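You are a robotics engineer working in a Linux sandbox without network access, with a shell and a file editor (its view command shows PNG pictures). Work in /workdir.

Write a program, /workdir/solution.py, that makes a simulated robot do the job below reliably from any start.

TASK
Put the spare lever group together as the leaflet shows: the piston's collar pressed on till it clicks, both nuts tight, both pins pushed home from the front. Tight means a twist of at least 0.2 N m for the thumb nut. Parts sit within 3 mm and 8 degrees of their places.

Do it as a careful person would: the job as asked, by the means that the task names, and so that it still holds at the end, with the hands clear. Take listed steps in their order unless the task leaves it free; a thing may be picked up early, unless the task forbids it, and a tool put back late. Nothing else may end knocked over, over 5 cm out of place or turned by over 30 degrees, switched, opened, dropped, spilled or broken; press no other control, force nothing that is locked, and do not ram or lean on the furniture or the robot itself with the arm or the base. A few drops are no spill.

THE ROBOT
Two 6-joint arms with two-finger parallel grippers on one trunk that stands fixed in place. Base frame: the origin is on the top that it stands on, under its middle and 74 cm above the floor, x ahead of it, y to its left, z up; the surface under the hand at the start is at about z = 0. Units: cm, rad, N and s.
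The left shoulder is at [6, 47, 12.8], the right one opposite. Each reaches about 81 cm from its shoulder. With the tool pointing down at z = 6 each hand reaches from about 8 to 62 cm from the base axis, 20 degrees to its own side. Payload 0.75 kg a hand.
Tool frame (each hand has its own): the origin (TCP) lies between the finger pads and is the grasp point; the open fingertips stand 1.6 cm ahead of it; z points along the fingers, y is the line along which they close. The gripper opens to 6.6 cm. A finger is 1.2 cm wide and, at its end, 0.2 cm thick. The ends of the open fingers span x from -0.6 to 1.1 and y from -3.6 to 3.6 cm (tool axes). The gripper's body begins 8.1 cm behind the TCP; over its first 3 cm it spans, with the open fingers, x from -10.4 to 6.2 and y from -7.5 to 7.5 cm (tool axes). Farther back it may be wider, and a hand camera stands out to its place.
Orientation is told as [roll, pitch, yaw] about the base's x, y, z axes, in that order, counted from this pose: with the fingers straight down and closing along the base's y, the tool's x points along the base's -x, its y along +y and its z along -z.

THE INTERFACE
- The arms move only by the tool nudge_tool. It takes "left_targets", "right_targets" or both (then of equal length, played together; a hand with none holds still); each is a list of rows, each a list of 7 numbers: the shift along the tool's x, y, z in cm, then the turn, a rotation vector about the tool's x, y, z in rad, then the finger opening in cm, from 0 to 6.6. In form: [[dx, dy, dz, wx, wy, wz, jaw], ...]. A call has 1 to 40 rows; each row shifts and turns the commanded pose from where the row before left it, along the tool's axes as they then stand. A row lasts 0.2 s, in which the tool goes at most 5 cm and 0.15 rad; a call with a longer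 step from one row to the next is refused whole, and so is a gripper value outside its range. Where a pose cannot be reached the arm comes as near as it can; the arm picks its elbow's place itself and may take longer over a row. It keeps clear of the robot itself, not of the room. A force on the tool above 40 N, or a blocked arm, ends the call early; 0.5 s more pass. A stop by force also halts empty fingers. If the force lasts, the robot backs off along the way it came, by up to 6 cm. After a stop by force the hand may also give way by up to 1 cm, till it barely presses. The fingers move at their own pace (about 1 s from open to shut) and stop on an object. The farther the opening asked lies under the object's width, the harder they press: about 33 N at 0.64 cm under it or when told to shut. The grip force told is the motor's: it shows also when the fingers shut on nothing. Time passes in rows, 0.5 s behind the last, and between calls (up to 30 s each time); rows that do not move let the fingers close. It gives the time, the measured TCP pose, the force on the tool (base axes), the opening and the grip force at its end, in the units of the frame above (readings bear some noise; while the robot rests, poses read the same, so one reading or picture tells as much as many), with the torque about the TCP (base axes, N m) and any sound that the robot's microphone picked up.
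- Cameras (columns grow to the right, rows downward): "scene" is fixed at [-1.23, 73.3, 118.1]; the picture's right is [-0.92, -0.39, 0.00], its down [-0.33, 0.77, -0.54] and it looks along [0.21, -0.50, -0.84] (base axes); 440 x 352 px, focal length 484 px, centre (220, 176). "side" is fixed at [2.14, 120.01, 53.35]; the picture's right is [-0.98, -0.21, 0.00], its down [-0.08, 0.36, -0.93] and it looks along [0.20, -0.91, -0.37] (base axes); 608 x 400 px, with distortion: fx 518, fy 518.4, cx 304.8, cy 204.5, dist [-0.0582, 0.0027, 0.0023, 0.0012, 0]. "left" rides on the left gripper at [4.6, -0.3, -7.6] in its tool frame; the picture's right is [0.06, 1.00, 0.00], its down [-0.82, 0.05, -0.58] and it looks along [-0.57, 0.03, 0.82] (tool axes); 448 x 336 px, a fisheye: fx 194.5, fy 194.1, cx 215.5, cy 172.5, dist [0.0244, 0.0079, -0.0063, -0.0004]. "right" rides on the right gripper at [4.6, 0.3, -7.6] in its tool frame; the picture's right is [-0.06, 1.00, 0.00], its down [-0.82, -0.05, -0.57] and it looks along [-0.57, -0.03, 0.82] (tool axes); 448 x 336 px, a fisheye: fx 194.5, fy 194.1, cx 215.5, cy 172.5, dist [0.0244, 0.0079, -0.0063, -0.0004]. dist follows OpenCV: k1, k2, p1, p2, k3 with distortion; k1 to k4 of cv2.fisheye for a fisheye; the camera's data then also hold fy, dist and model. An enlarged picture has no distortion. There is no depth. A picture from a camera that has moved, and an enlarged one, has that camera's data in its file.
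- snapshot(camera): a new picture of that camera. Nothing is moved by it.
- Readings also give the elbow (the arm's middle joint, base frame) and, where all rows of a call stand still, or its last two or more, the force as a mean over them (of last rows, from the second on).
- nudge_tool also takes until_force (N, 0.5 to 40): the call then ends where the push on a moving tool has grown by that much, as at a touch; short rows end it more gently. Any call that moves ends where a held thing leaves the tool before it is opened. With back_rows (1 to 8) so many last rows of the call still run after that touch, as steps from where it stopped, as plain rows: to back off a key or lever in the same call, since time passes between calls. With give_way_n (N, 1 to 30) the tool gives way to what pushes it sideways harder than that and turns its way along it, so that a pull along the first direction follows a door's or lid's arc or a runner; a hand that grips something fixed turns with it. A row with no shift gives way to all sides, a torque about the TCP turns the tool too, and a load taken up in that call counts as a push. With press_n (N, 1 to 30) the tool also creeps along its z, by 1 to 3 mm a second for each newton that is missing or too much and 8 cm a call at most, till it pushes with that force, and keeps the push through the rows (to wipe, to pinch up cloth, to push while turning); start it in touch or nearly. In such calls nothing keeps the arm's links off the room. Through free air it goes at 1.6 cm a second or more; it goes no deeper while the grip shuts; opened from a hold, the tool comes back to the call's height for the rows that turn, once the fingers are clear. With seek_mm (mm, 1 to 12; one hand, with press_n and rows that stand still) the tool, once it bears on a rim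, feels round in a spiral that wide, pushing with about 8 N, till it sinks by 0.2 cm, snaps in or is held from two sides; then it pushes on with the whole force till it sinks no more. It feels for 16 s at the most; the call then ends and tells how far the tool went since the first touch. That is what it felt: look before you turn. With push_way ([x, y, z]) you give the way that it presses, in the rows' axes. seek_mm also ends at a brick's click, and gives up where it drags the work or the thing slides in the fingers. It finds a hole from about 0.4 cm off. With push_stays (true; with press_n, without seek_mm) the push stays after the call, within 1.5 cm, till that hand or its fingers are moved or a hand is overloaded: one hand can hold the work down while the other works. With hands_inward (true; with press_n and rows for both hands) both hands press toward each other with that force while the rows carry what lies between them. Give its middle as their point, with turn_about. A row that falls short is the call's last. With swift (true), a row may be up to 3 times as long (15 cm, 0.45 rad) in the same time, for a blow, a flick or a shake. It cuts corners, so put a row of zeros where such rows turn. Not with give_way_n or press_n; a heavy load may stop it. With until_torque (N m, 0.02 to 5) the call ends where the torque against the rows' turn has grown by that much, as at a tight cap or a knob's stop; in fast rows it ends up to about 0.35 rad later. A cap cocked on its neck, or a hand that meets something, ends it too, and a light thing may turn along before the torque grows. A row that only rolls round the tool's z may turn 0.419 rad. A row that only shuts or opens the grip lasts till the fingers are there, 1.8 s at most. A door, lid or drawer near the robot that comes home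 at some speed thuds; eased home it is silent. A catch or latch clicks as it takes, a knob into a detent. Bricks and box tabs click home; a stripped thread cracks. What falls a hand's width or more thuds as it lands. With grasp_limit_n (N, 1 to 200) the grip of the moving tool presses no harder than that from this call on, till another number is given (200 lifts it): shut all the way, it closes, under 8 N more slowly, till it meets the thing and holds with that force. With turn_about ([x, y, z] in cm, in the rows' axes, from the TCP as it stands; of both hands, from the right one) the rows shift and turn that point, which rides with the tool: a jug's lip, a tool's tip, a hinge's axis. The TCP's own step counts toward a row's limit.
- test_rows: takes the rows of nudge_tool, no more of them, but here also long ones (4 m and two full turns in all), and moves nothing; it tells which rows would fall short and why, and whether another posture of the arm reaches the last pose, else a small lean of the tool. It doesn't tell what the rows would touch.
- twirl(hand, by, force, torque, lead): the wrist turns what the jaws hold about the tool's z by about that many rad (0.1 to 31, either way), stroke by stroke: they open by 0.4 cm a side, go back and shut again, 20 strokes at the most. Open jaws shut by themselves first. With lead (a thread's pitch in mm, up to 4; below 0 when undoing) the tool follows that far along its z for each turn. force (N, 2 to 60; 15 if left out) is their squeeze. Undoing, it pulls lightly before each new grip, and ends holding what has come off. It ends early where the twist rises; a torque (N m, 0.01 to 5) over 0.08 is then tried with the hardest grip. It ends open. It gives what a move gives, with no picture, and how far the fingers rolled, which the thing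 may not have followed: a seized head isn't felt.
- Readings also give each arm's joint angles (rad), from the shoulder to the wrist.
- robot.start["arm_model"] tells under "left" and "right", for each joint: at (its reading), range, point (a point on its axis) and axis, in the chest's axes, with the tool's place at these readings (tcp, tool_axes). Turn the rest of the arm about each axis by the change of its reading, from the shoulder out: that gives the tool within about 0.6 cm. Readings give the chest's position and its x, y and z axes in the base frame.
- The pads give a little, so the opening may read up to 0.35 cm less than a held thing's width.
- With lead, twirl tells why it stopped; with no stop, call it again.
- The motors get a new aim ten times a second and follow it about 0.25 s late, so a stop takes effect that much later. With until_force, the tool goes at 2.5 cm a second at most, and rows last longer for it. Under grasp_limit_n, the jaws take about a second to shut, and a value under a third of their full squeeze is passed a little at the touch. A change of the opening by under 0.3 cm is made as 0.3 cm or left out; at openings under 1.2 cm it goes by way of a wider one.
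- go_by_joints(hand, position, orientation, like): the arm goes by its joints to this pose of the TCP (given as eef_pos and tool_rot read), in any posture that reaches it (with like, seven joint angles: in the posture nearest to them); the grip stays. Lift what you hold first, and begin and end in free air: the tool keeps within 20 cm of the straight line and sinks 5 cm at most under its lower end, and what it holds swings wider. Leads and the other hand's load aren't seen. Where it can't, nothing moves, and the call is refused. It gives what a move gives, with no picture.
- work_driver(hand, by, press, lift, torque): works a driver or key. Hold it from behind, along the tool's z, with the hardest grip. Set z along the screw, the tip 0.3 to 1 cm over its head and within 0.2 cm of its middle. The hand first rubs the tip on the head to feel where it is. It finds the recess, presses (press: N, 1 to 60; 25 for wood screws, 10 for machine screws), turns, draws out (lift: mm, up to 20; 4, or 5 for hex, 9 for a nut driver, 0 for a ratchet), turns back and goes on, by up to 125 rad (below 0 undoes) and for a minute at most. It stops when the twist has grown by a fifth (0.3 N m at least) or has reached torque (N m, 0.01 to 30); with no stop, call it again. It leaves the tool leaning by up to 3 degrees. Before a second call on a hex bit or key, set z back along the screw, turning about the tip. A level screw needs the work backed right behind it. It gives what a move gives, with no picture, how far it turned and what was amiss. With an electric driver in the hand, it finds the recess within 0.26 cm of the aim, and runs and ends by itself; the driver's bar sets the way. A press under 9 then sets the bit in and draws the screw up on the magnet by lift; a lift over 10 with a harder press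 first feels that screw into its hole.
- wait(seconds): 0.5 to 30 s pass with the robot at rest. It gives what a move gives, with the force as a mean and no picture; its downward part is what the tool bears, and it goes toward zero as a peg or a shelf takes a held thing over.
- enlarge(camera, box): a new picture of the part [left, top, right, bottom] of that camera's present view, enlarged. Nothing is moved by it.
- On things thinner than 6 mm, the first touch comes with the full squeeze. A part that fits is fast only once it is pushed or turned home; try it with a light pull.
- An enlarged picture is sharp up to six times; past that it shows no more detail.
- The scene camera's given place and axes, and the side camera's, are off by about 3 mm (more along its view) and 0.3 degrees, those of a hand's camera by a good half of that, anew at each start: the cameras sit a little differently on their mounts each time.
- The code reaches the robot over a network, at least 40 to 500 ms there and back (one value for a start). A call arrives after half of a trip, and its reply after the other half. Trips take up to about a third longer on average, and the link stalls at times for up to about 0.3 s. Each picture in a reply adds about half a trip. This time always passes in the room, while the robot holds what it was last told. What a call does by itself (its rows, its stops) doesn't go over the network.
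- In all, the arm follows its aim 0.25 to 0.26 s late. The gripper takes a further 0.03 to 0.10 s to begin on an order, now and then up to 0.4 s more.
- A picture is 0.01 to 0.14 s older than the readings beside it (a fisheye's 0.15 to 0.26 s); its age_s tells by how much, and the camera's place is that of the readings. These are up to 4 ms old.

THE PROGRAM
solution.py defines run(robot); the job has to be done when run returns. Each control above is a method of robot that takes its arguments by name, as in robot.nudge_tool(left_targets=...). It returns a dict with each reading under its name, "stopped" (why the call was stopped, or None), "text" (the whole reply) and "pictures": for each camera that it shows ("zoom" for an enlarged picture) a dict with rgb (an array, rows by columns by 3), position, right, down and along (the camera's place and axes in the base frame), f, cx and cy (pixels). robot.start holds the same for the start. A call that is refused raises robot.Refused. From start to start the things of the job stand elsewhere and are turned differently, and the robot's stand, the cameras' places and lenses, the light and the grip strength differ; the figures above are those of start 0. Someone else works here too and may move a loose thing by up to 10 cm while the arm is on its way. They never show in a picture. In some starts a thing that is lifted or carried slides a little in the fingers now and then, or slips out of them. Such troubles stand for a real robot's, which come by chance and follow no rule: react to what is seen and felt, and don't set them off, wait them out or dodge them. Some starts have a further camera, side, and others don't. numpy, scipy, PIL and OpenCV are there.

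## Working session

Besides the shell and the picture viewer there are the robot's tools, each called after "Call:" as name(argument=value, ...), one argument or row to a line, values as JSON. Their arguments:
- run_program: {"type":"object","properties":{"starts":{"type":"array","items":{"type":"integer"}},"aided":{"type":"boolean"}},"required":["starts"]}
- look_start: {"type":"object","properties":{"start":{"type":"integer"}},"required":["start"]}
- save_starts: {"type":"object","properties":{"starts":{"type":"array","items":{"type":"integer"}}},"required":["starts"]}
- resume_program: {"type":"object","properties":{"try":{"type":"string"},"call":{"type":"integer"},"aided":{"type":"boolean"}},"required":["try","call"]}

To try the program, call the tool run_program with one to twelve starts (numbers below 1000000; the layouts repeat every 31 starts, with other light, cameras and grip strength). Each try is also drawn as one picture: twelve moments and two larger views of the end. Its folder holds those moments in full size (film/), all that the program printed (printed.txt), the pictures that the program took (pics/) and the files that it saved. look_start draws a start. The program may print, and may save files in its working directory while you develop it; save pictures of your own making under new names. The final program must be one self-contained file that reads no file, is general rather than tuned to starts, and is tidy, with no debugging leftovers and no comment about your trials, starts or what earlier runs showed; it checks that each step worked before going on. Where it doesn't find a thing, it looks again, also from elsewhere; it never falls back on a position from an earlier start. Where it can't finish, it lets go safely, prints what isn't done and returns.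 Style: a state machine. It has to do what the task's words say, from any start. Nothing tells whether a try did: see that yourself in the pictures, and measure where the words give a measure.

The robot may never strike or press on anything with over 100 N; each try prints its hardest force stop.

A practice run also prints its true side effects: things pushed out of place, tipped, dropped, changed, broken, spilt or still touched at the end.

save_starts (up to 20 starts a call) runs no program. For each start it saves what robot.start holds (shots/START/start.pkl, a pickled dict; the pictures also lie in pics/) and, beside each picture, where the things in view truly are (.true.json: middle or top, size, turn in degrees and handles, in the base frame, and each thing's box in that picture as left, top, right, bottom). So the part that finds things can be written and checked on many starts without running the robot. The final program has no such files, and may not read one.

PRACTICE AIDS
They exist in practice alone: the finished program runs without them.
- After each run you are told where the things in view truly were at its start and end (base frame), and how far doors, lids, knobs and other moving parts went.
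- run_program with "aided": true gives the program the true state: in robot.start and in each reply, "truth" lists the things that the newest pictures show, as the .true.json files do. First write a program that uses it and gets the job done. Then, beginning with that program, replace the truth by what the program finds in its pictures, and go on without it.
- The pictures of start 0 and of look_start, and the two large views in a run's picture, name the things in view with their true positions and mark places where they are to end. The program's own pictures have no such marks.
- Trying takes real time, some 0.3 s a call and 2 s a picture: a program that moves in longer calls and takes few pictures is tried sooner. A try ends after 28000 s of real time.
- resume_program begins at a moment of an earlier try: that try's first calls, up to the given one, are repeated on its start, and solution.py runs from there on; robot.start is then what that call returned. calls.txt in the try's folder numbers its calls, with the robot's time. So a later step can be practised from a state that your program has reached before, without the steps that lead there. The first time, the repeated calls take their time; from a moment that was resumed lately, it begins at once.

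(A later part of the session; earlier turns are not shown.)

Call:
run_program(
  starts=[264,265,266,267,268,269,270,271,272,273,274,275],
  aided=true,
)

```text
start 264: the program ran to its end; ended at 808 s after 586 calls; force stops 0; side effects: none; picture: runs/086_start264/film.png
truly, at the start (base frame, cm): spare group head middle [35.6, 6.4, 7.9], turned -90.0 degrees; cylinder liner middle [36.7, 22.9, 3.2], turned 1.0 degrees; piston middle [34.5, 36.6, 6.4], turned -33.0 degrees; piston seal middle [23.4, 14.6, 0.4], turned 15.0 degrees; piston seal middle [47.1, -5.9, 0.4], turned -91.0 degrees; spacer ring middle [20.8, 31.1, 0.4], turned -153.0 degrees; cylinder cover middle [32.2, -17.2, 2.3], turned -88.0 degrees; hand lever middle [43.9, -23.4, 3.9], turned -88.0 degrees; cross pin middle [35.4, -26.6, 3.4], turned -88.0 degrees; cross pin middle [35.6, -31.6, 3.4], turned -88.0 degrees; piston collar middle [49.3, 21.4, 0.8], turned -111.0 degrees; thumb nut middle [25.5, -26.5, 1.6], turned -88.0 degrees; thumb nut middle [25.7, -32.5, 1.6], turned -88.0 degrees; parts board middle [34.9, -23.7, 2.4], turned -88.0 degrees; lever group leaflet middle [64.7, 3.1, 13.3], turned -89.0 degrees
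truly, at the end (base frame, cm): spare group head middle [35.6, 6.4, 7.9], turned -90.0 degrees; cylinder liner middle [35.6, 10.4, 6.4], turned -103.0 degrees; piston middle [35.6, 10.4, 9.4], turned -90.0 degrees; piston seal middle [35.6, 10.4, 4.2], turned 46.0 degrees; piston seal middle [35.6, 10.3, 5.8], turned -36.0 degrees; spacer ring middle [35.6, 10.4, 5.0], turned -167.0 degrees; cylinder cover middle [35.7, 10.4, 10.1], turned 90.0 degrees; hand lever middle [35.6, 5.0, 14.8], turned -90.0 degrees; cross pin middle [35.4, -26.6, 3.4], turned -88.0 degrees; cross pin middle [35.6, -31.6, 3.4], turned -88.0 degrees; piston collar middle [35.6, 10.4, 7.1], turned -76.0 degrees; thumb nut middle [25.5, -26.5, 1.6], turned -88.0 degrees; thumb nut middle [25.7, -32.5, 1.6], turned -88.0 degrees; mill crank middle [41.6, 49.2, 16.3], turned -90.0 degrees; crank nut middle [41.6, 53.4, 16.3], turned -90.0 degrees; mill hopper middle [41.6, 53.4, 11.5], turned -90.0 degrees
[586] The lever group is put together.
drops 4
calls 586 t 808.5 real 667 cpu 78

start 265: the program ran to its end; ended at 776 s after 569 calls; force stops 0; side effects: none; picture: runs/086_start265/film.png
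truly, at the start (base frame, cm): spare group head middle [22.6, 3.9, 7.9], turned 92.0 degrees; cylinder liner middle [41.3, 14.6, 3.2], turned -15.0 degrees; piston middle [43.5, 29.8, 6.4], turned -131.0 degrees; piston seal middle [4.6, 12.2, 0.4], turned 91.0 degrees; piston seal middle [12.6, 32.6, 0.4], turned -155.0 degrees; spacer ring middle [22.5, 19.1, 0.4], turned -83.0 degrees; cylinder cover middle [21.5, -19.0, 2.3], turned -87.0 degrees; hand lever middle [33.4, -24.9, 3.9], turned -87.0 degrees; cross pin middle [24.9, -28.3, 3.4], turned -87.0 degrees; cross pin middle [25.2, -33.3, 3.4], turned -87.0 degrees; piston collar middle [30.6, 21.3, 0.8], turned -120.0 degrees; thumb nut middle [15.0, -28.4, 1.6], turned -87.0 degrees; thumb nut middle [15.6, -36.2, 1.6], turned 148.0 degrees; crank nut middle [36.6, 48.4, 16.3], turned -90.0 degrees; mill crank middle [36.6, 44.2, 16.3], turned -90.0 degrees; mill hopper middle [36.6, 48.4, 11.5], turned -90.0 degrees
truly, at the end (base frame, cm): spare group head middle [22.6, 3.9, 7.9], turned 92.0 degrees; cylinder liner middle [22.7, -0.1, 6.4], turned -23.0 degrees; piston middle [22.7, -0.2, 9.4], turned 92.0 degrees; piston seal middle [22.7, -0.1, 5.8], turned 109.0 degrees; piston seal middle [22.7, -0.1, 4.2], turned 2.0 degrees; spacer ring middle [22.7, -0.2, 5.0], turned -64.0 degrees; cylinder cover middle [22.7, -0.1, 10.1], turned -88.0 degrees; hand lever middle [22.5, 5.3, 14.8], turned 92.0 degrees; cross pin middle [24.9, -28.3, 3.4], turned -87.0 degrees; cross pin middle [25.2, -33.3, 3.4], turned -87.0 degrees; piston collar middle [22.7, -0.2, 7.1], turned -157.0 degrees; thumb nut middle [15.0, -28.4, 1.6], turned -87.0 degrees; thumb nut middle [15.6, -36.2, 1.6], turned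 148.0 degrees; crank nut middle [36.6, 48.4, 16.3], turned -90.0 degrees; mill crank middle [36.6, 44.2, 16.3], turned -90.0 degrees; mill hopper middle [36.6, 48.4, 11.5], turned -90.0 degrees
[569] The lever group is put together.
drops 4
calls 569 t 775.9 real 673 cpu 92

start 266: the program ran to its end; ended at 1030 s after 578 calls; force stops 0; side effects: none; picture: runs/086_start266/film.png
truly, at the start (base frame, cm): spare group head middle [34.0, 3.6, 7.9], turned -93.0 degrees; cylinder liner middle [34.1, 33.2, 3.2], turned -118.0 degrees; piston middle [48.2, 30.7, 6.4], turned -7.0 degrees; piston seal middle [45.3, 11.5, 0.4], turned 52.0 degrees; piston seal middle [20.4, 4.4, 0.4], turned -68.0 degrees; spacer ring middle [29.9, 20.1, 0.4], turned 87.0 degrees; cylinder cover middle [29.0, -17.2, 2.3], turned -108.0 degrees; hand lever middle [37.9, -27.0, 3.9], turned -108.0 degrees; cross pin middle [28.8, -27.2, 3.4], turned -108.0 degrees; cross pin middle [27.3, -31.9, 3.4], turned -108.0 degrees; piston collar middle [39.3, 25.0, 0.8], turned -79.0 degrees; thumb nut middle [19.6, -23.7, 1.6], turned -108.0 degrees; thumb nut middle [17.8, -29.4, 1.6], turned -108.0 degrees; parts board middle [29.4, -24.2, 2.4], turned -108.0 degrees; lever group leaflet middle [64.9, 2.9, 13.3], turned -90.0 degrees; mill crank middle [41.6, 49.2, 16.3], turned -90.0 degrees
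truly, at the end (base frame, cm): spare group head middle [34.0, 3.6, 7.9], turned -93.0 degrees; cylinder liner middle [34.2, 7.5, 6.4], turned -152.0 degrees; piston middle [34.2, 7.5, 9.4], turned -93.0 degrees; cylinder cover middle [34.2, 7.5, 10.1], turned 87.0 degrees; hand lever middle [33.9, 2.1, 14.8], turned -93.0 degrees; cross pin middle [28.8, -27.2, 3.4], turned -108.0 degrees; cross pin middle [27.3, -31.9, 3.4], turned -108.0 degrees; thumb nut middle [19.6, -23.7, 1.6], turned -108.0 degrees; thumb nut middle [17.8, -29.4, 1.6], turned -108.0 degrees; mill crank middle [41.6, 49.2, 16.3], turned -90.0 degrees; crank nut middle [41.6, 53.4, 16.3], turned -90.0 degrees; mill hopper middle [41.6, 53.4, 11.5], turned -90.0 degrees; ring burr middle [41.6, 53.4, 8.0], turned -90.0 degrees; cone burr middle [41.6, 53.4, 8.6], turned -90.0 degrees; worn cone burr middle [27.6, 46.4, 2.0], turned -90.0 degrees; coffee mill middle [41.6, 53.4, 8.2], turned -90.0 degrees
[530] T: put the lever on: the right arm stopped in row 7 (right hand): the held thing left the tool; the comma
[578] The lever group is put together.
drops 4
calls 578 t 1030.1 real 735 cpu 81

start 267: the program ran to its end; ended at 489 s after 589 calls; force stops 0; side effects: none; picture: runs/086_start267/film.png
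truly, at the start (base frame, cm): spare group head middle [32.6, 8.1, 7.9], turned -89.0 degrees; cylinder liner middle [39.1, 29.5, 3.2], turned 66.0 degrees; piston middle [34.9, 39.9, 6.4], turned -82.0 degrees; piston seal middle [21.1, 0.0, 0.4], turned -142.0 degrees; piston seal middle [15.8, 31.0, 0.4], turned 113.0 degrees; spacer ring middle [25.7, 38.6, 0.4], turned -10.0 degrees; cylinder cover middle [26.7, -21.2, 2.3], turned -60.0 degrees; hand lever middle [39.9, -21.2, 3.9], turned -60.0 degrees; cross pin middle [33.9, -28.0, 3.4], turned -60.0 degrees; cross pin middle [36.3, -32.4, 3.4], turned -60.0 degrees; piston collar middle [29.4, 27.4, 0.8], turned -112.0 degrees; thumb nut middle [25.0, -32.5, 1.6], turned -60.0 degrees; thumb nut middle [28.0, -37.7, 1.6], turned -60.0 degrees; parts board middle [32.0, -25.6, 2.4], turned -60.0 degrees; lever group leaflet middle [65.1, 1.7, 13.3], turned -90.0 degrees
truly, at the end (base frame, cm): 
[113] T: put the liner in: the left arm stopped in row 8 (left hand): the held thing left the tool; the command
[174] T: put the liner in: not in its place: liner
[521] T: put the liner in: not found: liner
[585] T: put the liner in: the grip on the liner is 5.26 cm wide
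[589] Not done: put the liner in; put the piston in; put the first seal on; put the spacer ring on; put the sec
drops 0
calls 589 t 488.7 real 802 cpu 200

start 268: the program ran to its end; ended at 754 s after 533 calls; force stops 0; side effects: lg lever was dropped, not set down; lg cover was dropped, not set down; picture: runs/086_start268/film.png
truly, at the start (base frame, cm): spare group head middle [21.5, 3.7, 7.9], turned -75.0 degrees; cylinder liner middle [32.3, 29.1, 3.2], turned -88.0 degrees; piston middle [47.3, 26.7, 6.4], turned -85.0 degrees; piston seal middle [46.4, 9.0, 0.4], turned 91.0 degrees; piston seal middle [41.4, -2.0, 0.4], turned -14.0 degrees; spacer ring middle [16.1, 26.2, 0.4], turned 98.0 degrees; cylinder cover middle [32.5, -18.1, 2.3], turned -89.0 degrees; hand lever middle [44.1, -24.5, 3.9], turned -89.0 degrees; cross pin middle [35.5, -27.5, 3.4], turned -89.0 degrees; cross pin middle [35.6, -32.5, 3.4], turned -89.0 degrees; piston collar middle [38.5, 10.5, 0.8], turned -89.0 degrees; thumb nut middle [25.6, -27.2, 1.6], turned -89.0 degrees; thumb nut middle [25.7, -33.2, 1.6], turned -89.0 degrees; parts board middle [35.1, -24.5, 2.4], turned -89.0 degrees; lever group leaflet middle [63.9, -3.4, 13.3], turned -91.0 degrees
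truly, at the end (base frame, cm): spare group head middle [21.5, 3.7, 7.9], turned -75.0 degrees; cylinder liner middle [20.4, 7.6, 6.4], turned -100.0 degrees; piston middle [20.5, 7.5, 9.4], turned -75.0 degrees; piston seal middle [20.5, 7.6, 4.2], turned 103.0 degrees; piston seal middle [20.5, 7.6, 5.8], turned 3.0 degrees; spacer ring middle [20.5, 7.6, 5.0], turned 35.0 degrees; cylinder cover middle [20.5, 7.5, 10.1], turned -75.0 degrees; hand lever middle [21.9, 2.3, 14.8], turned -75.0 degrees; cross pin middle [35.5, -27.5, 3.4], turned -89.0 degrees; cross pin middle [35.6, -32.5, 3.4], turned -89.0 degrees; piston collar middle [20.5, 7.5, 7.1], turned -119.0 degrees; thumb nut middle [25.6, -27.2, 1.6], turned -89.0 degrees; thumb nut middle [25.7, -33.2, 1.6], turned -89.0 degrees; mill crank middle [41.6, 49.2, 16.3], turned -90.0 degrees; crank nut middle [41.6, 53.4, 16.3], turned -90.0 degrees; mill hopper middle [41.6, 53.4, 11.5], turned -90.0 degrees
[533] The lever group is put together.
drops 4
calls 533 t 754.0 real 668 cpu 91

start 269: the program ran to its end; ended at 891 s after 642 calls; force stops 0; side effects: lg lever was dropped, not set down; lg cover was dropped, not set down; picture: runs/086_start269/film.png
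truly, at the start (base frame, cm): spare group head middle [23.9, 7.0, 7.9], turned -67.0 degrees; cylinder liner middle [40.7, 23.8, 3.2], turned -110.0 degrees; piston middle [46.0, 35.6, 6.4], turned -65.0 degrees; piston seal middle [7.5, 21.0, 0.4], turned 35.0 degrees; piston seal middle [33.8, 33.7, 0.4], turned 7.0 degrees; spacer ring middle [38.4, 15.4, 0.4], turned -96.0 degrees; cylinder cover middle [34.0, -15.7, 2.3], turned -84.0 degrees; hand lever middle [46.1, -20.9, 3.9], turned -84.0 degrees; cross pin middle [37.9, -24.8, 3.4], turned -84.0 degrees; cross pin middle [38.5, -29.8, 3.4], turned -84.0 degrees; piston collar middle [32.3, 26.8, 0.8], turned -108.0 degrees; thumb nut middle [28.0, -25.4, 1.6], turned -84.0 degrees; thumb nut middle [28.7, -31.4, 1.6], turned -84.0 degrees; parts board middle [37.2, -21.9, 2.4], turned -84.0 degrees; lever group leaflet middle [64.6, 1.6, 13.3], turned -90.0 degrees; mill crank middle [41.6, 49.2, 16.3], turned -90.0 degrees
truly, at the end (base frame, cm): spare group head middle [23.9, 7.0, 7.9], turned -67.0 degrees; cylinder liner middle [22.3, 10.7, 6.4], turned -178.0 degrees; piston middle [22.3, 10.7, 9.4], turned -67.0 degrees; cylinder cover middle [22.3, 10.7, 10.1], turned -66.0 degrees; hand lever middle [24.4, 5.6, 14.8], turned -67.0 degrees; cross pin middle [37.9, -24.8, 3.4], turned -84.0 degrees; cross pin middle [38.5, -29.8, 3.4], turned -84.0 degrees; thumb nut middle [28.0, -25.4, 1.6], turned -84.0 degrees; thumb nut middle [28.7, -31.4, 1.6], turned -84.0 degrees; mill crank middle [41.6, 49.2, 16.3], turned -90.0 degrees; crank nut middle [41.6, 53.4, 16.3], turned -90.0 degrees; mill hopper middle [41.6, 53.4, 11.5], turned -90.0 degrees; ring burr middle [41.6, 53.4, 8.0],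 turned -90.0 degrees; cone burr middle [41.6, 53.4, 8.6], turned -90.0 degrees; worn cone burr middle [27.6, 46.4, 2.0], turned -90.0 degrees; coffee mill middle [41.6, 53.4, 8.2], turned -90.0 degrees
[207] T: put the spacer ring on: the left arm stopped in row 5 (left hand): the held thing left the tool; the c
[642] The lever group is put together.
drops 4
calls 642 t 891.3 real 750 cpu 102

start 270: the program ran to its end; ended at 924 s after 601 calls; force stops 0; side effects: none; picture: runs/086_start270/film.png
truly, at the start (base frame, cm): spare group head middle [31.3, 3.5, 7.9], turned -77.0 degrees; cylinder liner middle [25.8, 39.2, 3.2], turned 75.0 degrees; piston middle [45.8, 25.6, 6.4], turned 4.0 degrees; piston seal middle [17.2, 14.6, 0.4], turned -129.0 degrees; piston seal middle [44.2, 14.6, 0.4], turned 74.0 degrees; spacer ring middle [26.0, 22.6, 0.4], turned 24.0 degrees; cylinder cover middle [31.1, -16.1, 2.3], turned -86.0 degrees; hand lever middle [43.1, -21.9, 3.9], turned -86.0 degrees; cross pin middle [34.7, -25.4, 3.4], turned -86.0 degrees; cross pin middle [35.1, -30.4, 3.4], turned -86.0 degrees; piston collar middle [35.9, 29.3, 0.8], turned -67.0 degrees; thumb nut middle [24.8, -25.6, 1.6], turned -86.0 degrees; thumb nut middle [25.2, -31.6, 1.6], turned -86.0 degrees; parts board middle [34.1, -22.4, 2.4], turned -86.0 degrees; lever group leaflet middle [62.5, 1.2, 13.3], turned -89.0 degrees
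truly, at the end (base frame, cm): spare group head middle [31.3, 3.5, 7.9], turned -77.0 degrees; cylinder liner middle [30.4, 7.4, 6.4], turned 103.0 degrees; piston middle [30.4, 7.4, 9.4], turned -77.0 degrees; piston seal middle [30.4, 7.4, 5.8], turned -101.0 degrees; piston seal middle [30.4, 7.4, 4.2], turned 148.0 degrees; spacer ring middle [30.4, 7.4, 5.0], turned -54.0 degrees; cylinder cover middle [30.4, 7.3, 10.1], turned 103.0 degrees; hand lever middle [31.7, 2.2, 14.8], turned -77.0 degrees; cross pin middle [34.7, -25.4, 3.4], turned -86.0 degrees; cross pin middle [35.1, -30.4, 3.4], turned -86.0 degrees; piston collar middle [30.4, 7.4, 7.1], turned -73.0 degrees; thumb nut middle [24.8, -25.6, 1.6], turned -86.0 degrees; thumb nut middle [25.2, -31.6, 1.6], turned -86.0 degrees; mill crank middle [41.6, 49.2, 16.3], turned -90.0 degrees; crank nut middle [41.6, 53.4, 16.3], turned -90.0 degrees; mill hopper middle [41.6, 53.4, 11.5], turned -90.0 degrees
[437] T: put the cover on: the left arm stopped in row 6 (left hand): the held thing left the tool; the command
[601] The lever group is put together.
drops 4
calls 601 t 924.4 real 712 cpu 80

start 271: the program ran to its end; ended at 939 s after 639 calls; force stops 0; side effects: lg cover was dropped, not set down; lg lever was dropped, not set down; picture: runs/086_start271/film.png
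truly, at the start (base frame, cm): spare group head middle [35.9, -0.6, 7.9], turned -84.0 degrees; cylinder liner middle [49.5, -5.7, 3.2], turned -84.0 degrees; piston middle [45.9, 28.4, 6.4], turned -107.0 degrees; piston seal middle [28.1, 30.2, 0.4], turned -98.0 degrees; piston seal middle [19.8, 4.3, 0.4], turned 119.0 degrees; spacer ring middle [48.8, 4.2, 0.4], turned -83.0 degrees; cylinder cover middle [29.5, -24.6, 2.3], turned -104.0 degrees; hand lever middle [39.0, -33.8, 3.9], turned -104.0 degrees; cross pin middle [29.9, -34.5, 3.4], turned -104.0 degrees; cross pin middle [28.7, -39.3, 3.4], turned -104.0 degrees; piston collar middle [33.4, 18.5, 0.8], turned -104.0 degrees; thumb nut middle [22.4, -30.8, 1.6], turned -18.0 degrees; thumb nut middle [19.0, -37.4, 1.6], turned -104.0 degrees; parts board middle [30.3, -31.5, 2.4], turned -104.0 degrees; lever group leaflet middle [64.2, -6.6, 13.3], turned -90.0 degrees; mill crank middle [41.6, 39.2, 16.3], turned -90.0 degrees
truly, at the end (base frame, cm): spare group head middle [35.9, -0.7, 7.9], turned -84.0 degrees; cylinder liner middle [35.4, 3.3, 6.4], turned -77.0 degrees; piston middle [35.4, 3.3, 9.4], turned 96.0 degrees; cylinder cover middle [35.5, 3.3, 10.1], turned 96.0 degrees; hand lever middle [40.3, -29.3, 3.9], turned -105.0 degrees; cross pin middle [29.9, -34.5, 3.4], turned -104.0 degrees; cross pin middle [28.7, -39.3, 3.4], turned -104.0 degrees; thumb nut middle [22.4, -30.8, 1.6], turned -18.0 degrees; thumb nut middle [19.0, -37.4, 1.6], turned -104.0 degrees; crank nut middle [41.6, 43.4, 16.3], turned -90.0 degrees; mill crank middle [41.6, 39.2, 16.3], turned -90.0 degrees; mill hopper middle [41.6, 43.4, 11.5], turned -90.0 degrees; ring burr middle [41.6, 43.4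, 8.0], turned -90.0 degrees; cone burr middle [41.6, 43.4, 8.6], turned -90.0 degrees; scrap tray middle [26.6, 50.4, 1.0], turned -90.0 degrees; coffee mill middle [41.6, 43.4, 8.2], turned -90.0 degrees
[201] T: put the spacer ring on: the left arm stopped in row 9 (left hand): the held thing left the tool; the c
[360] T: put the cover on: the right arm stopped in row 6 (right hand): the held thing left the tool; the comma
[586] T: put the lever on: the grip on the lever is 0.89 cm wide
[603] T: put the lever on: the grip on the lever is 0.89 cm wide
[619] T: put the lever on: the grip on the lever is 0.89 cm wide
[635] T: put the lever on: the grip on the lever is 0.89 cm wide
[639] Not done: put the lever on
drops 4
calls 639 t 939.1 real 738 cpu 98

start 272: the program ran to its end; ended at 932 s after 538 calls; force stops 0; side effects: none; picture: runs/086_start272/film.png
truly, at the start (base frame, cm): spare group head middle [34.7, -3.8, 7.9], turned -90.0 degrees; cylinder liner middle [46.8, -2.1, 3.2], turned -136.0 degrees; piston middle [48.5, 20.4, 6.4], turned -105.0 degrees; piston seal middle [46.8, 7.7, 0.4], turned -82.0 degrees; piston seal middle [19.0, -8.4, 0.4], turned -43.0 degrees; spacer ring middle [30.5, 23.7, 0.4], turned 90.0 degrees; cylinder cover middle [29.0, -24.5, 2.3], turned -96.0 degrees; hand lever middle [39.8, -32.1, 3.9], turned -96.0 degrees; cross pin middle [30.9, -34.2, 3.4], turned -96.0 degrees; cross pin middle [30.5, -39.2, 3.4], turned -96.0 degrees; piston collar middle [40.6, 18.2, 0.8], turned -119.0 degrees; thumb nut middle [21.2, -32.7, 1.6], turned -96.0 degrees; thumb nut middle [20.6, -38.7, 1.6], turned -96.0 degrees; crank nut middle [41.6, 43.4, 16.3], turned -90.0 degrees; mill crank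 middle [41.6, 39.2, 16.3], turned -90.0 degrees; mill hopper middle [41.6, 43.4, 11.5], turned -90.0 degrees
truly, at the end (base frame, cm): spare group head middle [34.7, -3.8, 7.9], turned -90.0 degrees; cylinder liner middle [34.7, 0.2, 6.4], turned 159.0 degrees; piston middle [34.7, 0.3, 9.4], turned -90.0 degrees; piston seal middle [34.7, 0.2, 4.2], turned -111.0 degrees; piston seal middle [34.7, 0.2, 5.8], turned -106.0 degrees; spacer ring middle [34.7, 0.2, 5.0], turned -128.0 degrees; cylinder cover middle [34.7, 0.2, 10.1], turned 90.0 degrees; hand lever middle [34.6, -5.3, 14.8], turned -90.0 degrees; cross pin middle [30.9, -34.2, 3.4], turned -96.0 degrees; cross pin middle [30.5, -39.2, 3.4], turned -96.0 degrees; piston collar middle [34.7, 0.3, 7.1], turned -147.0 degrees; thumb nut middle [21.2, -32.7, 1.6], turned -96.0 degrees; thumb nut middle [20.6, -38.7, 1.6], turned -96.0 degrees; crank nut middle [41.6, 43.4, 16.3], turned -90.0 degrees; mill crank middle [41.6, 39.2, 16.3], turned -90.0 degrees; mill hopper middle [41.6, 43.4, 11.5], turned -90.0 degrees
[538] The lever group is put together.
drops 4
calls 538 t 932.3 real 668 cpu 70

start 273: the program ran to its end; ended at 710 s after 449 calls; force stops 0; side effects: none; picture: runs/086_start273/film.png
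truly, at the start (base frame, cm): spare group head middle [46.1, 2.4, 7.9], turned 91.0 degrees; cylinder liner middle [30.1, -3.8, 3.2], turned 19.0 degrees; piston middle [45.8, 25.0, 6.4], turned -109.0 degrees; piston seal middle [23.2, 25.9, 0.4], turned 177.0 degrees; piston seal middle [20.9, 3.6, 0.4], turned 124.0 degrees; spacer ring middle [43.3, 17.8, 0.4], turned 10.0 degrees; cylinder cover middle [24.6, -28.6, 2.3], turned -60.0 degrees; hand lever middle [37.9, -28.6, 3.9], turned -60.0 degrees; cross pin middle [31.8, -35.4, 3.4], turned -60.0 degrees; cross pin middle [34.3, -39.7, 3.4], turned -60.0 degrees; piston collar middle [34.4, 13.0, 0.8], turned 103.0 degrees; thumb nut middle [23.0, -39.9, 1.6], turned -60.0 degrees; thumb nut middle [26.0, -45.1, 1.6], turned -60.0 degrees; parts board middle [30.0, -33.0, 2.4], turned -60.0 degrees; mill crank middle [41.6, 39.2, 16.3], turned -90.0 degrees; lever group leaflet middle [64.6, -6.4, 13.3], turned -91.0 degrees
truly, at the end (base frame, cm): spare group head middle [44.1, -0.4, 7.9], turned 79.0 degrees; cylinder liner middle [43.4, -4.3, 6.4], turned 11.0 degrees; piston middle [43.4, -4.2, 9.4], turned 78.0 degrees; piston seal middle [43.4, -4.3, 5.8], turned 89.0 degrees; cylinder cover middle [21.2, -31.3, 2.1], turned -60.0 degrees; hand lever middle [37.9, -28.6, 3.9], turned -60.0 degrees; cross pin middle [31.8, -35.4, 3.4], turned -60.0 degrees; cross pin middle [34.3, -39.7, 3.4], turned -60.0 degrees; piston collar middle [43.4, -4.2, 7.1], turned 121.0 degrees; thumb nut middle [23.0, -39.9, 1.6], turned -60.0 degrees; thumb nut middle [26.0, -45.1, 1.6], turned -60.0 degrees; crank nut middle [41.6, 43.4, 16.3], turned -90.0 degrees; mill crank middle [41.6, 39.2, 16.3],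 turned -90.0 degrees; mill hopper middle [41.6, 43.4, 11.5], turned -90.0 degrees; ring burr middle [41.6, 43.4, 8.0], turned -90.0 degrees; cone burr middle [41.6, 43.4, 8.6], turned -90.0 degrees
[284] T: put the spacer ring on: the spacer ring is not seen in the liner
[447] T: put the cover on: no grip for the cover
[447] T: put the cover on: no grip for the cover
[447] T: put the cover on: no grip for the cover
[447] T: put the cover on: no grip for the cover
[449] Not done: put the cover on; turn the piston rod into line; put the lever on
drops 1
calls 449 t 709.8 real 1222 cpu 621

start 274: the program ran to its end; ended at 870 s after 571 calls; force stops 0; side effects: lg lever was dropped, not set down; lg spacer was dropped, not set down; lg cover was dropped, not set down; picture: runs/086_start274/film.png
truly, at the start (base frame, cm): spare group head middle [30.5, 3.4, 7.9], turned -97.0 degrees; cylinder liner middle [40.3, 21.3, 3.2], turned -108.0 degrees; piston middle [43.5, 34.2, 6.4], turned 19.0 degrees; piston seal middle [14.7, 12.0, 0.4], turned 95.0 degrees; piston seal middle [13.2, 26.6, 0.4], turned -2.0 degrees; spacer ring middle [26.4, 35.5, 0.4], turned -110.0 degrees; cylinder cover middle [27.0, -18.6, 2.3], turned -90.0 degrees; hand lever middle [38.5, -25.2, 3.9], turned -90.0 degrees; cross pin middle [29.9, -28.1, 3.4], turned -90.0 degrees; cross pin middle [29.9, -33.1, 3.4], turned -90.0 degrees; piston collar middle [24.8, 23.4, 0.8], turned -59.0 degrees; thumb nut middle [20.0, -27.6, 1.6], turned -90.0 degrees; thumb nut middle [20.0, -33.6, 1.6], turned -90.0 degrees; mill crank middle [36.6, 49.2, 16.3], turned -90.0 degrees; crank nut middle [36.6, 53.4, 16.3], turned -90.0 degrees; mill hopper middle [36.6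, 53.4, 11.5], turned -90.0 degrees
truly, at the end (base frame, cm): spare group head middle [30.5, 3.3, 7.9], turned -97.0 degrees; cylinder liner middle [31.0, 7.3, 6.4], turned 1.0 degrees; piston middle [31.0, 7.3, 9.4], turned -97.0 degrees; cylinder cover middle [31.0, 7.3, 10.1], turned 83.0 degrees; hand lever middle [38.9, -24.5, 3.9], turned -88.0 degrees; cross pin middle [29.9, -28.1, 3.4], turned -90.0 degrees; cross pin middle [29.9, -33.1, 3.4], turned -90.0 degrees; thumb nut middle [20.0, -27.6, 1.6], turned -90.0 degrees; thumb nut middle [20.0, -33.6, 1.6], turned -90.0 degrees; mill crank middle [36.6, 49.2, 16.3], turned -90.0 degrees; crank nut middle [36.6, 53.4, 16.3], turned -90.0 degrees; mill hopper middle [36.6, 53.4, 11.5], turned -90.0 degrees; ring burr middle [36.6, 53.4, 8.0], turned -90.0 degrees; cone burr middle [36.6, 53.4, 8.6], turned -90.0 degrees; worn cone burr middle [22.6, 46.4, 2.0], turned -90.0 degrees; coffee mill middle [36.6, 53.4, 8.2], turned -90.0 degrees
[218] T: put the spacer ring on: the left arm stopped in row 14 (left hand): the held thing left the tool; the 
[569] T: put the lever on: no grip for the lever
[569] T: put the lever on: no grip for the lever
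[569] T: put the lever on: no grip for the lever
[569] T: put the lever on: no grip for the lever
[571] Not done: put the lever on
drops 4
calls 571 t 870.0 real 774 cpu 140

start 275: the program ran to its end; ended at 799 s after 526 calls; force stops 0; side effects: none; picture: runs/086_start275/film.png
truly, at the start (base frame, cm): spare group head middle [27.1, -0.5, 7.9], turned 177.0 degrees; cylinder liner middle [41.5, 16.3, 3.2], turned 63.0 degrees; piston middle [42.5, 25.5, 6.4], turned -111.0 degrees; piston seal middle [23.5, 39.2, 0.4], turned -142.0 degrees; piston seal middle [16.3, 16.6, 0.4], turned -166.0 degrees; spacer ring middle [30.7, 26.1, 0.4], turned 108.0 degrees; cylinder cover middle [25.3, -17.4, 2.3], turned -88.0 degrees; hand lever middle [37.0, -23.6, 3.9], turned -88.0 degrees; cross pin middle [28.4, -26.8, 3.4], turned -88.0 degrees; cross pin middle [28.6, -31.8, 3.4], turned -88.0 degrees; piston collar middle [30.9, 12.6, 0.8], turned 46.0 degrees; thumb nut middle [19.6, -25.0, 1.6], turned 177.0 degrees; thumb nut middle [20.0, -34.3, 1.6], turned -102.0 degrees; parts board middle [28.0, -23.8, 2.4], turned -88.0 degrees; lever group leaflet middle [59.2, 3.4, 13.3], turned -90.0 degrees
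truly, at the end (base frame, cm): spare group head middle [27.1, -0.5, 7.9], turned 177.0 degrees; cylinder liner middle [31.0, -0.6, 6.4], turned 76.0 degrees; piston middle [31.1, -0.6, 9.4], turned 178.0 degrees; piston seal middle [31.1, -0.6, 4.2], turned 65.0 degrees; piston seal middle [31.1, -0.6, 5.8], turned -124.0 degrees; spacer ring middle [31.0, -0.6, 5.0], turned 134.0 degrees; cylinder cover middle [31.1, -0.6, 10.1], turned 177.0 degrees; hand lever middle [25.5, -0.3, 14.8], turned 177.0 degrees; cross pin middle [28.4, -26.8, 3.4], turned -88.0 degrees; cross pin middle [28.6, -31.8, 3.4], turned -88.0 degrees; piston collar middle [31.1, -0.6, 7.1], turned 45.0 degrees; thumb nut middle [19.6, -25.0, 1.6], turned 177.0 degrees; thumb nut middle [20.0, -34.3, 1.6], turned -102.0 degrees; mill crank middle [36.6, 49.2, 16.3], turned -90.0 degrees; crank nut middle [36.6, 53.4, 16.3], turned -90.0 degrees; mill hopper middle [36.6, 53.4, 11.5], turned -90.0 degrees
[526] The lever group is put together.
drops 4
calls 526 t 799.0 real 607 cpu 64
```

```bash
cd /workdir; for s in 264 265 266 268 269 270 271 272 273 274 275; do echo == $s; grep -a "FELL" runs/086_start$s/log.txt | cut -c1-130; done; sed -n '/^ 20[5-9] /,/^ 22[0-5] /p' runs/086_start274/log.txt | cut -c1-230 | head -60
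```

```text
== 264
 411  570.2  FELL cover found calls 6 [([18.2, -2.9, 0.5], 0, [13.4, -17.5, 0.4])]
 433  598.5  FELL cover found calls 6 [([18.3, -3.5, 0.5], 0, [14.0, -17.4, 0.4])]
 527  728.7  FELL lever found calls 9 [([43.9, -23.3, 3.9], 0, [33.7, 8.3, 3.8])]
 553  760.4  FELL lever found calls 8 [([43.9, -23.1, 3.9], 0, [33.5, 8.3, 3.8])]
== 265
 376  507.4  FELL cover found calls 8 [([21.3, -19.3, 2.3], 0, [-19.3, 2.4, 2.2])]
 403  540.5  FELL cover found calls 7 [([21.1, -19.1, 2.3], 0, [-19.1, 2.6, 2.2])]
 505  688.0  FELL lever found calls 8 [([33.6, -24.5, 3.9], 0, [-25.1, -9.7, 3.8])]
 532  721.9  FELL lever found calls 7 [([33.8, -24.0, 3.9], 0, [-24.6, -9.9, 3.8])]
== 266
 373  664.9  FELL cover found calls 6 [([17.5, 3.1, 0.5], 0, [5.4, -16.6, 0.5])]
 396  704.8  FELL cover found calls 6 [([17.8, 2.4, 0.5], 0, [6.2, -16.2, 0.5])]
 487  880.7  FELL lever found calls 9 [([38.1, -26.5, 3.9], 0, [33.8, 5.8, 3.8])]
 513  922.0  FELL lever found calls 8 [([38.3, -25.9, 3.9], 0, [33.2, 5.9, 3.8])]
== 268
 350  479.0  FELL cover found calls 10 [([32.2, -18.1, 2.3], 0, [27.7, 5.1, 2.2])]
 378  520.4  FELL cover found calls 9 [([32.2, -17.8, 2.3], 0, [27.4, 5.2, 2.2])]
 473  671.1  FELL lever found calls 9 [([43.8, -23.2, 3.9], 0, [35.6, 15.1, 3.8])]
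 500  704.4  FELL lever found calls 8 [([43.4, -22.5, 3.9], 0, [34.8, 14.9, 3.8])]
== 269
 409  548.1  FELL cover found calls 9 [([16.7, -3.9, 0.5], 0, [11.1, -11.1, 0.5])]
 478  670.1  FELL cover found calls 7 [([17.1, -7.6, 0.5], 0, [14.7, -12.1, 0.5])]
 576  800.5  FELL lever found calls 15 [([46.0, -20.9, 3.9], 0, [38.3, 9.2, 3.9])]
 608  836.6  FELL lever found calls 14 [([45.8, -20.7, 3.9], 0, [38.1, 9.1, 3.9])]
== 270
 394  607.8  FELL cover found calls 9 [([18.3, 6.8, 0.5], 0, [-2.6, -12.0, 0.5])]
 420  645.2  FELL cover found calls 9 [([14.2, 11.2, 0.5], 0, [-7.7, -15.1, 0.5])]
 535  823.9  FELL lever found calls 9 [([43.3, -21.6, 3.9], 0, [30.5, 6.2, 3.9])]
 562  861.9  FELL lever found calls 8 [([43.7, -21.4, 3.9], 0, [30.4, 6.6, 3.9])]
== 271
 422  626.1  FELL cover found calls 6 [([18.2, -0.7, 0.5], 0, [2.4, -17.5, 0.5])]
 444  655.7  FELL cover found calls 6 [([18.4, -0.2, 0.5], 0, [1.9, -17.2, 0.5])]
 538  792.1  FELL lever found calls 10 [([39.6, -31.1, 3.9], 0, [35.1, 0.5, 3.9])]
 570  834.6  FELL lever found calls 14 [([40.4, -29.3, 3.9], 0, [33.3, 1.5, 3.9])]
== 272
 352  601.0  FELL cover found calls 10 [([29.5, -24.0, 2.3], 0, [24.5, -5.5, 2.3])]
 377  647.9  FELL cover found calls 7 [([29.9, -23.8, 2.3], 0, [24.3, -5.1, 2.3])]
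 473  828.6  FELL lever found calls 9 [([39.7, -32.0, 3.9], 0, [32.6, 4.5, 3.9])]
 501  869.9  FELL lever found calls 8 [([39.4, -32.0, 3.9], 0, [32.6, 4.2, 3.9])]
== 273
 447  670.7  FELL cover found calls 14 [([21.2, -31.3, 2.1], 8, [-30.7, 16.6, 2.1])]
== 274
 410  606.0  FELL cover found calls 7 [([15.1, 3.4, 0.5], 0, [5.4, -15.5, 0.5])]
 437  642.1  FELL cover found calls 8 [([12.5, 12.2, 0.5], 0, [-3.0, -19.3, 0.5])]
 539  785.4  FELL lever found calls 15 [([38.8, -24.9, 3.9], 0, [30.6, 11.2, 3.9])]
 569  828.0  FELL lever found calls 11 [([38.9, -24.5, 3.9], 0, [30.2, 11.3, 3.9])]
== 275
 350  519.7  FELL cover found calls 8 [([25.7, -17.2, 2.3], 0, [4.9, 16.9, 2.2])]
 375  552.2  FELL cover found calls 7 [([26.1, -16.8, 2.3], 0, [4.5, 16.5, 2.2])]
 466  699.6  FELL lever found calls 8 [([36.8, -23.2, 3.9], 0, [-6.6, 22.4, 3.8])]
 492  734.7  FELL lever found calls 8 [([36.9, -23.2, 3.9], 0, [-6.6, 22.4, 3.8])]
 206  277.1     . nudge l 10  pos [27.14 35.83  7.58] F [-6.5  2.8  0.8] M [ 0.13  0.13 -0.02] w 6.05 0.0  
 206  277.1   sight(left,spacer ring)
 207  277.1      see spacer ring OK score 0.70 n 770 chi 8.3 off [-0.05  0.09 -0.14] [-0.  -0.3 -0.1] sd 0.15 err [ 0.33 -0.4   0.04] tilt 0.2/0 yaw 0.0/-110.0 cpu 0.1
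 208  279.6   . nudge l 7  pos [26.95 35.59  3.34] F [0.4 0.5 4.5] M [0.04 0.16 0.04] w 6.05 0.1  
 208  279.6     settled across 0.19 along 0.11 turn 0.3 band [0.99 1.06 0.82 1.16 0.76 0.7 ]
 208  279.6   sight(left,spacer ring)
 209  279.6      see spacer ring OK score 0.68 n 900 chi 0.7 off [ 0.03 -0.03 -0.02] [ 0.4 -0.2 -0.2] sd 0.11 err [ 0.32 -0.37  0.05] tilt 0.2/0 yaw 0.0/-110.0 cpu 0.2
 210  281.3   . nudge l 2  pos [26.96 35.67  3.28] F [-2.3  0.5  2.4] M [-0.07  0.01  0.05] w 6.05 0.1  
 211  282.4   . nudge l 2  pos [27.01 35.76  3.27] F [ 1.1  1.  -1.1] M [-0.1  -0.04  0.05] w 6.05 0.2  
 211  282.4     settled across 0.03 along 0.04 turn 0.3 band [0.96 1.06 0.82 1.18 0.76 0.73]
 211  282.4   ease(left,_,0.90)
 212  283.7    . nudge l 3  pos [26.98 35.79  2.64] F [ 0.5 -0.8  4.1] M [0.06 0.18 0.04] w 6.05 0.1  
 213  285.1    . nudge l 3  pos [26.98 35.8   2.01] F [ 0.5 -0.8  4.8] M [0.1  0.14 0.04] w 6.05 0.1  
 213  285.1    -> 0.04
 213  285.1     settled across 0.05 along 0.05 turn 0.3 band [0.96 1.06 0.82 1.18 0.76 0.73]
 214  285.9   . nudge l 1  pos [26.96 35.84  1.96] F [ 2.9 -3.3 -0.5] M [0.1  0.18 0.01] w 6.05 0.0  
 215  287.8   . nudge l 1 {'grasp_limit_n': 200} pos [26.95 35.84  1.95] F [ 2.8 -2.6 -0.1] M [0.06 0.14 0.03] w 4.49 32.6  
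 216  289.4   . nudge l 5  pos [26.89 36.03  4.61] F [ 0.9 -0.6 -7.7] M [-0.04 -0.18 -0.06] w 4.49 32.6  
 217  289.4     see spacer ring OK score 0.72 n 900 chi 0.1 off [-0.01 -0.    0.  ] [ 0.  -0.1 -0.1] sd 0.13 err [ 0.26 -0.42 -0.01] tilt 0.2/0 yaw -30.4/-110.0 cpu 0.2
 217  289.4  PLAN left cost 0.08 grip 0.00 home
 217  289.4  STATE fit | put the spacer ring on | real 282 cpu 30
 217  289.4  bring(left,_,_)
 217  289.4   approach(left,_)
 217  289.4    park(right)
 217  289.4    travel(left,_,_)
 218  294.1     . nudge l 27  pos [27.88 31.62 21.84] F [ 0.5 -1.7 -1. ] M [-0.05 -0.13 -0.01] w 0.0 25.6 ['heard: thud', 'stopped in row 14 (left hand): the held thing left the tool; the commanded pose is now the measured one'] 
 218  294.1  TRACE play < drive < travel < approach < approach < bring < fit
 218  294.1  CHECKPOINT t218 218
 218  294.1  PRINT Trouble while trying to put the spacer ring on: the left arm stopped in row 14 (left hand): the held thing left the tool; the commanded pose is now the measured one
 218  294.1  STATE recover | put the spacer ring on | real 285 cpu 30
 218  294.1  check_load(left,_)
 219  295.4   . nudge l 3  pos [27.88 31.63 21.84] F [ 0.2 -0.4 -0.2] M [-0.05 -0.16  0.03] w 0.0 26.3  
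 219  295.4  retreat(left)
 220  296.9   . nudge l 3 {'grasp_limit_n': 200} pos [27.87 31.63 21.84] F [ 0.1 -0.8 -1.2] M [ 0.02 -0.14  0.02] w 0.82 0.0  
```

View /workdir/runs/086_start267/film.png

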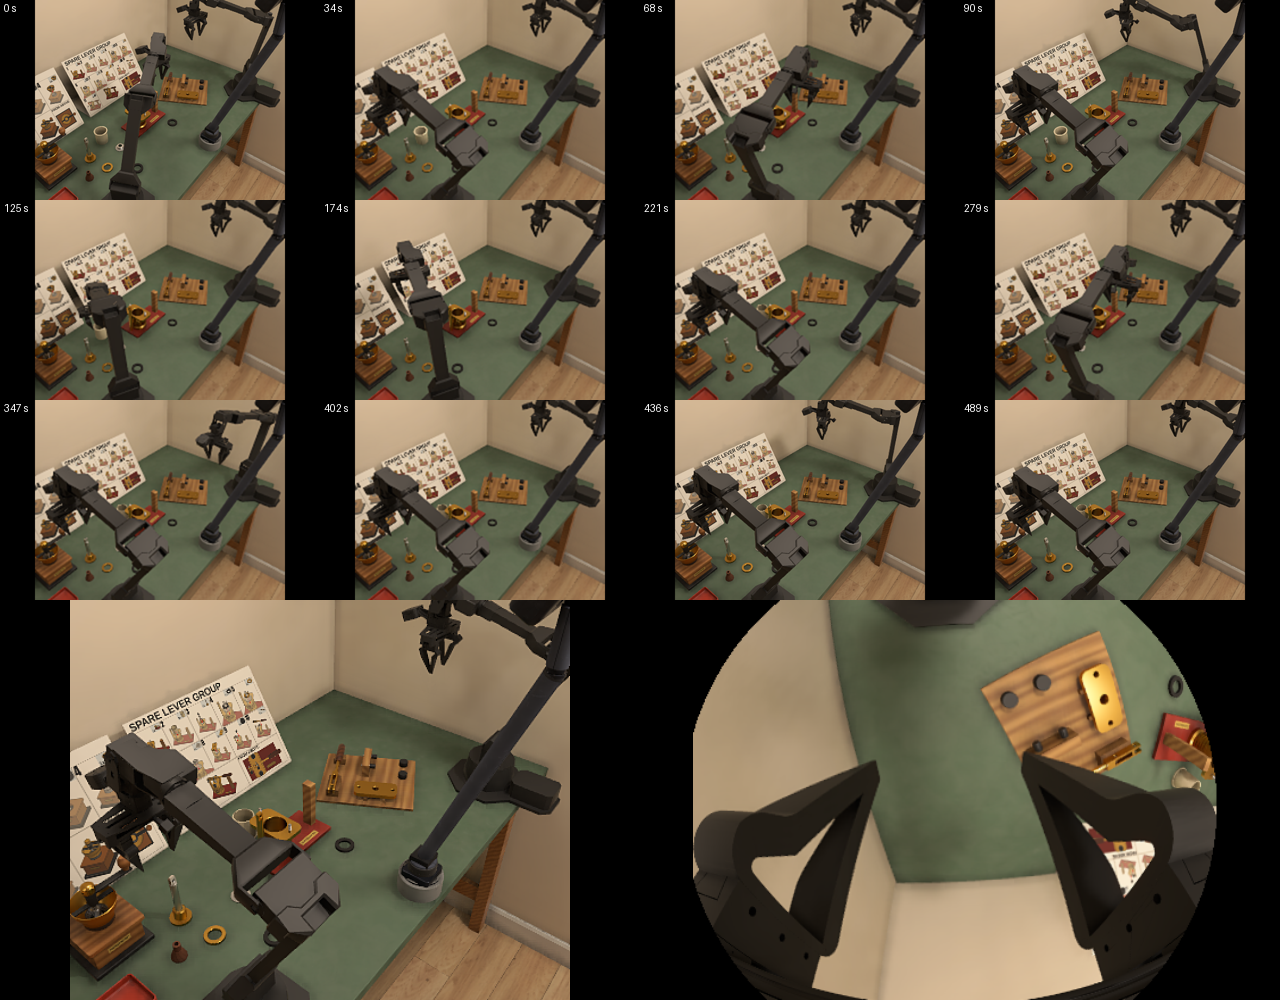

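```bash
cd /workdir && grep -a "held thing left" runs/0[5-8]*/log.txt | grep -a nudge | sed 's/F \[.*w /w /' | cut -c1-170 | awk '{print}' | sed 's/stopped in row/row/; s/: the held.*//' | tail -50; sed -n '/^ 225 /,/^ 275 /p' runs/086_start274/log.txt | grep -a "see spacer\|STATE\|thud\|heard" | cut -c1-200 | head -30
```

```text
runs/054_start66/log.txt: 208  282.8     . nudge l 15  pos [34.07 11.65 21.72] w the measured one'] 
runs/054_start88/log.txt: 642 1060.5   . nudge l 30 {'until_torque': 0.18} pos [35.97  7.13 14.06] w the measured one'] 
runs/055_start102/log.txt: 201  275.5     . nudge r 17  pos [48.17 -1.54 16.41] w the measured one'] 
runs/055_start102/log.txt: 301  417.6   . nudge l 5  pos [37.23  8.63  5.22] w the measured one'] 
runs/055_start118/log.txt: 777 1218.0   . nudge r 16 {'until_torque': 0.18} pos [47.83 -5.66 14.16] w the measured one'] 
runs/055_start118/log.txt: 849 1361.5   . nudge r 16 {'until_torque': 0.18} pos [47.74 -5.63 14.08] w the measured one'] 
runs/056_start111/log.txt: 749 1221.0     . nudge r 23  pos [ 39.13 -24.12  16.84] w the measured one'] 
runs/056_start112/log.txt: 245  317.3   . nudge l 5  pos [15.53 30.29  4.8 ] w the measured one'] 
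runs/056_start112/log.txt: 357  485.8   . nudge r 5  pos [ 26.74 -20.38   6.42] w the measured one'] 
runs/056_start115/log.txt: 627 1121.5   . nudge l 30 {'until_torque': 0.18} pos [26.68  7.02 13.79] w the measured one'] 
runs/056_start123/log.txt: 739 1259.0     . nudge r 40  pos [ 40.36 -16.53  14.63] w the measured one'] 
runs/058_start147/log.txt: 340  519.5     . nudge r 30  pos [ 29.7  -25.11  20.07] w the measured one'] 
runs/058_start147/log.txt: 392  608.2     . nudge l 36  pos [17.79  1.55 18.67] w the measured one'] 
runs/058_start149/log.txt: 183  244.5     . nudge r 22  pos [16.24 -4.86 22.08] w the measured one'] 
runs/058_start149/log.txt: 242  342.9    . nudge r 11  pos [15.51 -4.42 18.79] w the measured one'] 
runs/058_start150/log.txt: 338  609.1   . nudge r 5  pos [ 27.04 -18.21   6.91] w the measured one'] 
runs/060_start155/log.txt: 287  460.4     . nudge l 22  pos [34.91 24.82 15.1 ] w the measured one'] 
runs/060_start155/log.txt: 368  602.1   . nudge r 5  pos [ 31.26 -17.61   6.83] w the measured one'] 
runs/060_start182/log.txt: 281  400.1   . nudge l 5  pos [30.89 12.75  5.21] w the measured one'] 
runs/060_start182/log.txt: 370  548.4   . nudge r 5  pos [ 28.01 -17.44   5.97] w the measured one'] 
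runs/063_start204/log.txt: 144  168.5   . nudge l 11  pos [34.12  7.53 28.63] w the measured one'] 
runs/064_start222/log.txt: 290  403.1     . nudge l 40  pos [26.22 30.29 22.56] w the measured one'] 
runs/066_start228/log.txt: 734 1226.8   . nudge r 7  pos [ 39.14 -26.63   8.35] w the measured one'] 
runs/066_start229/log.txt: 152  177.0   . nudge l 7  pos [45.87 31.31 16.72] w the measured one'] 
runs/066_start230/log.txt: 713 1177.1   . nudge r 4  pos [46.29 -2.98 13.99] w the measured one'] 
runs/066_start231/log.txt: 281  507.1     . nudge l 25  pos [45.02 15.55 18.26] w the measured one'] 
runs/068_start244/log.txt: 242  314.7     . nudge l 13  pos [11.07 10.59  5.88] w the measured one'] 
runs/068_start250/log.txt: 218  329.7     . nudge l 40  pos [18.14  1.89 20.64] w the measured one'] 
runs/069_start255/log.txt: 234  352.8     . nudge r 24  pos [18.44  1.43 19.71] w the measured one'] 
runs/069_start262/log.txt: 343  638.0     . nudge r 15  pos [37.83 -7.65 20.91] w the measured one'] 
runs/086_start266/log.txt: 530  952.1   . nudge r 7  pos [ 39.22 -22.92   8.94] w the measured one'] 
runs/086_start267/log.txt: 113  128.7     . nudge l 19  pos [39.1  29.1  24.26] w the measured one'] 
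runs/086_start269/log.txt: 207  253.9     . nudge l 20  pos [39.24 14.74 14.09] w the measured one'] 
runs/086_start270/log.txt: 437  671.8     . nudge l 24  pos [13.46 12.96 14.86] w the measured one'] 
runs/086_start271/log.txt: 201  282.4   . nudge l 9  pos [48.24  4.33  7.89] w the measured one'] 
runs/086_start271/log.txt: 360  528.7     . nudge r 30  pos [ 29.96 -24.89  17.7 ] w the measured one'] 
runs/086_start274/log.txt: 218  294.1     . nudge l 27  pos [27.88 31.62 21.84] w the measured one'] 
 226  300.7       see spacer ring REJECTED score 0.00 n 362 chi 1.0 off [0.19 0.09 0.06] [ 0. -0.  0.] sd 0.21 err [4.72 6.63 0.05] tilt 0.2/180 yaw 0.0/29.0 cpu 0.1
 227  300.7       see spacer ring REJECTED score 0.00 n 363 chi 0.3 off [ 0.52 -0.02 -0.  ] [-0.  -0.1 -0. ] sd 1.00 err [4.72 6.63 0.05] tilt 0.2/180 yaw 0.0/29.0 cpu 0.3
 228  300.7       see spacer ring REJECTED score 0.00 n 413 chi 0.6 off [ 0.16 -0.03 -0.02] [-0.  0. -0.] sd 0.22 err [5.44 2.22 0.  ] tilt 0.0/180 yaw -37.2/29.0 cpu 0.2
 229  300.7       see spacer ring REJECTED score 0.02 n 410 chi 1.7 off [-1.08 -0.59 -0.42] [-0.1 -0.3 -0.2] sd 1.00 err [5.44 2.22 0.  ] tilt 0.0/180 yaw -37.2/29.0 cpu 0.3
 230  300.7       see spacer ring OK score 0.76 n 418 chi 2.2 off [ 0.03  0.01 -0.01] [-0.1 -0.8 -0.5] sd 5.00 err [ 0.21 -0.32  0.  ] tilt 0.1/180 yaw 0.0/29.0 cpu 0.0
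 230  300.7  STATE fetch | put the spacer ring on | real 299 cpu 33
 235  311.5      see spacer ring OK score 0.75 n 756 chi 2.0 off [ 0.16 -0.01 -0.02] [ 0.3  0.1 -0. ] sd 0.12 err [ 0.29 -0.21  0.  ] tilt 0.1/180 yaw 0.0/29.0 cpu 0.1
 238  311.5      see spacer ring OK score 0.75 n 756 chi 7.6 off [ 0.    0.08 -0.05] [-0.1  0.   0. ] sd 0.11 err [ 0.3  -0.3   0.04] tilt 0.1/180 yaw 0.0/29.0 cpu 0.1
 241  317.5      see spacer ring OK score 0.74 n 900 chi 0.5 off [ 0.03 -0.03 -0.  ] [0.3 0.1 0. ] sd 0.11 err [ 0.3  -0.27  0.04] tilt 0.1/180 yaw 0.0/29.0 cpu 0.2
 247  325.1     see spacer ring OK score 0.77 n 900 chi 0.1 off [-0.01 -0.01  0.02] [-0.1 -0.1 -0.1] sd 0.13 err [ 0.32 -0.28 -0.  ] tilt 0.3/180 yaw -45.3/29.0 cpu 0.3
 247  325.1  STATE fit | put the spacer ring on | real 311 cpu 35
 251  332.7     see spacer ring OK score 0.75 n 586 chi 0.1 off [0. 0. 0.] [-0.2  0.2  0.1] sd 0.07 err [ 0.25 -0.47 -0.14] tilt 0.2/180 yaw -67.2/7.0 cpu 0.1
 253  334.6     see spacer ring OK score 0.74 n 584 chi 0.1 off [ 0.    0.   -0.01] [0.1 0.1 0. ] sd 0.07 err [ 0.21 -0.43 -0.03] tilt 0.2/180 yaw -67.1/7.0 cpu 0.1
 262  346.7     see spacer ring OK score 0.61 n 263 chi 0.1 off [-0.    0.01 -0.01] [-0.1 -0.1 -0. ] sd 0.07 err [ 0.26 -0.37  0.02] tilt 0.2/179 yaw -67.2/7.0 cpu 0.1
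 268  356.4  STATE check | put the spacer ring on | real 332 cpu 36
 269  356.4  STATE fetch | put the second seal on | real 333 cpu 36
```

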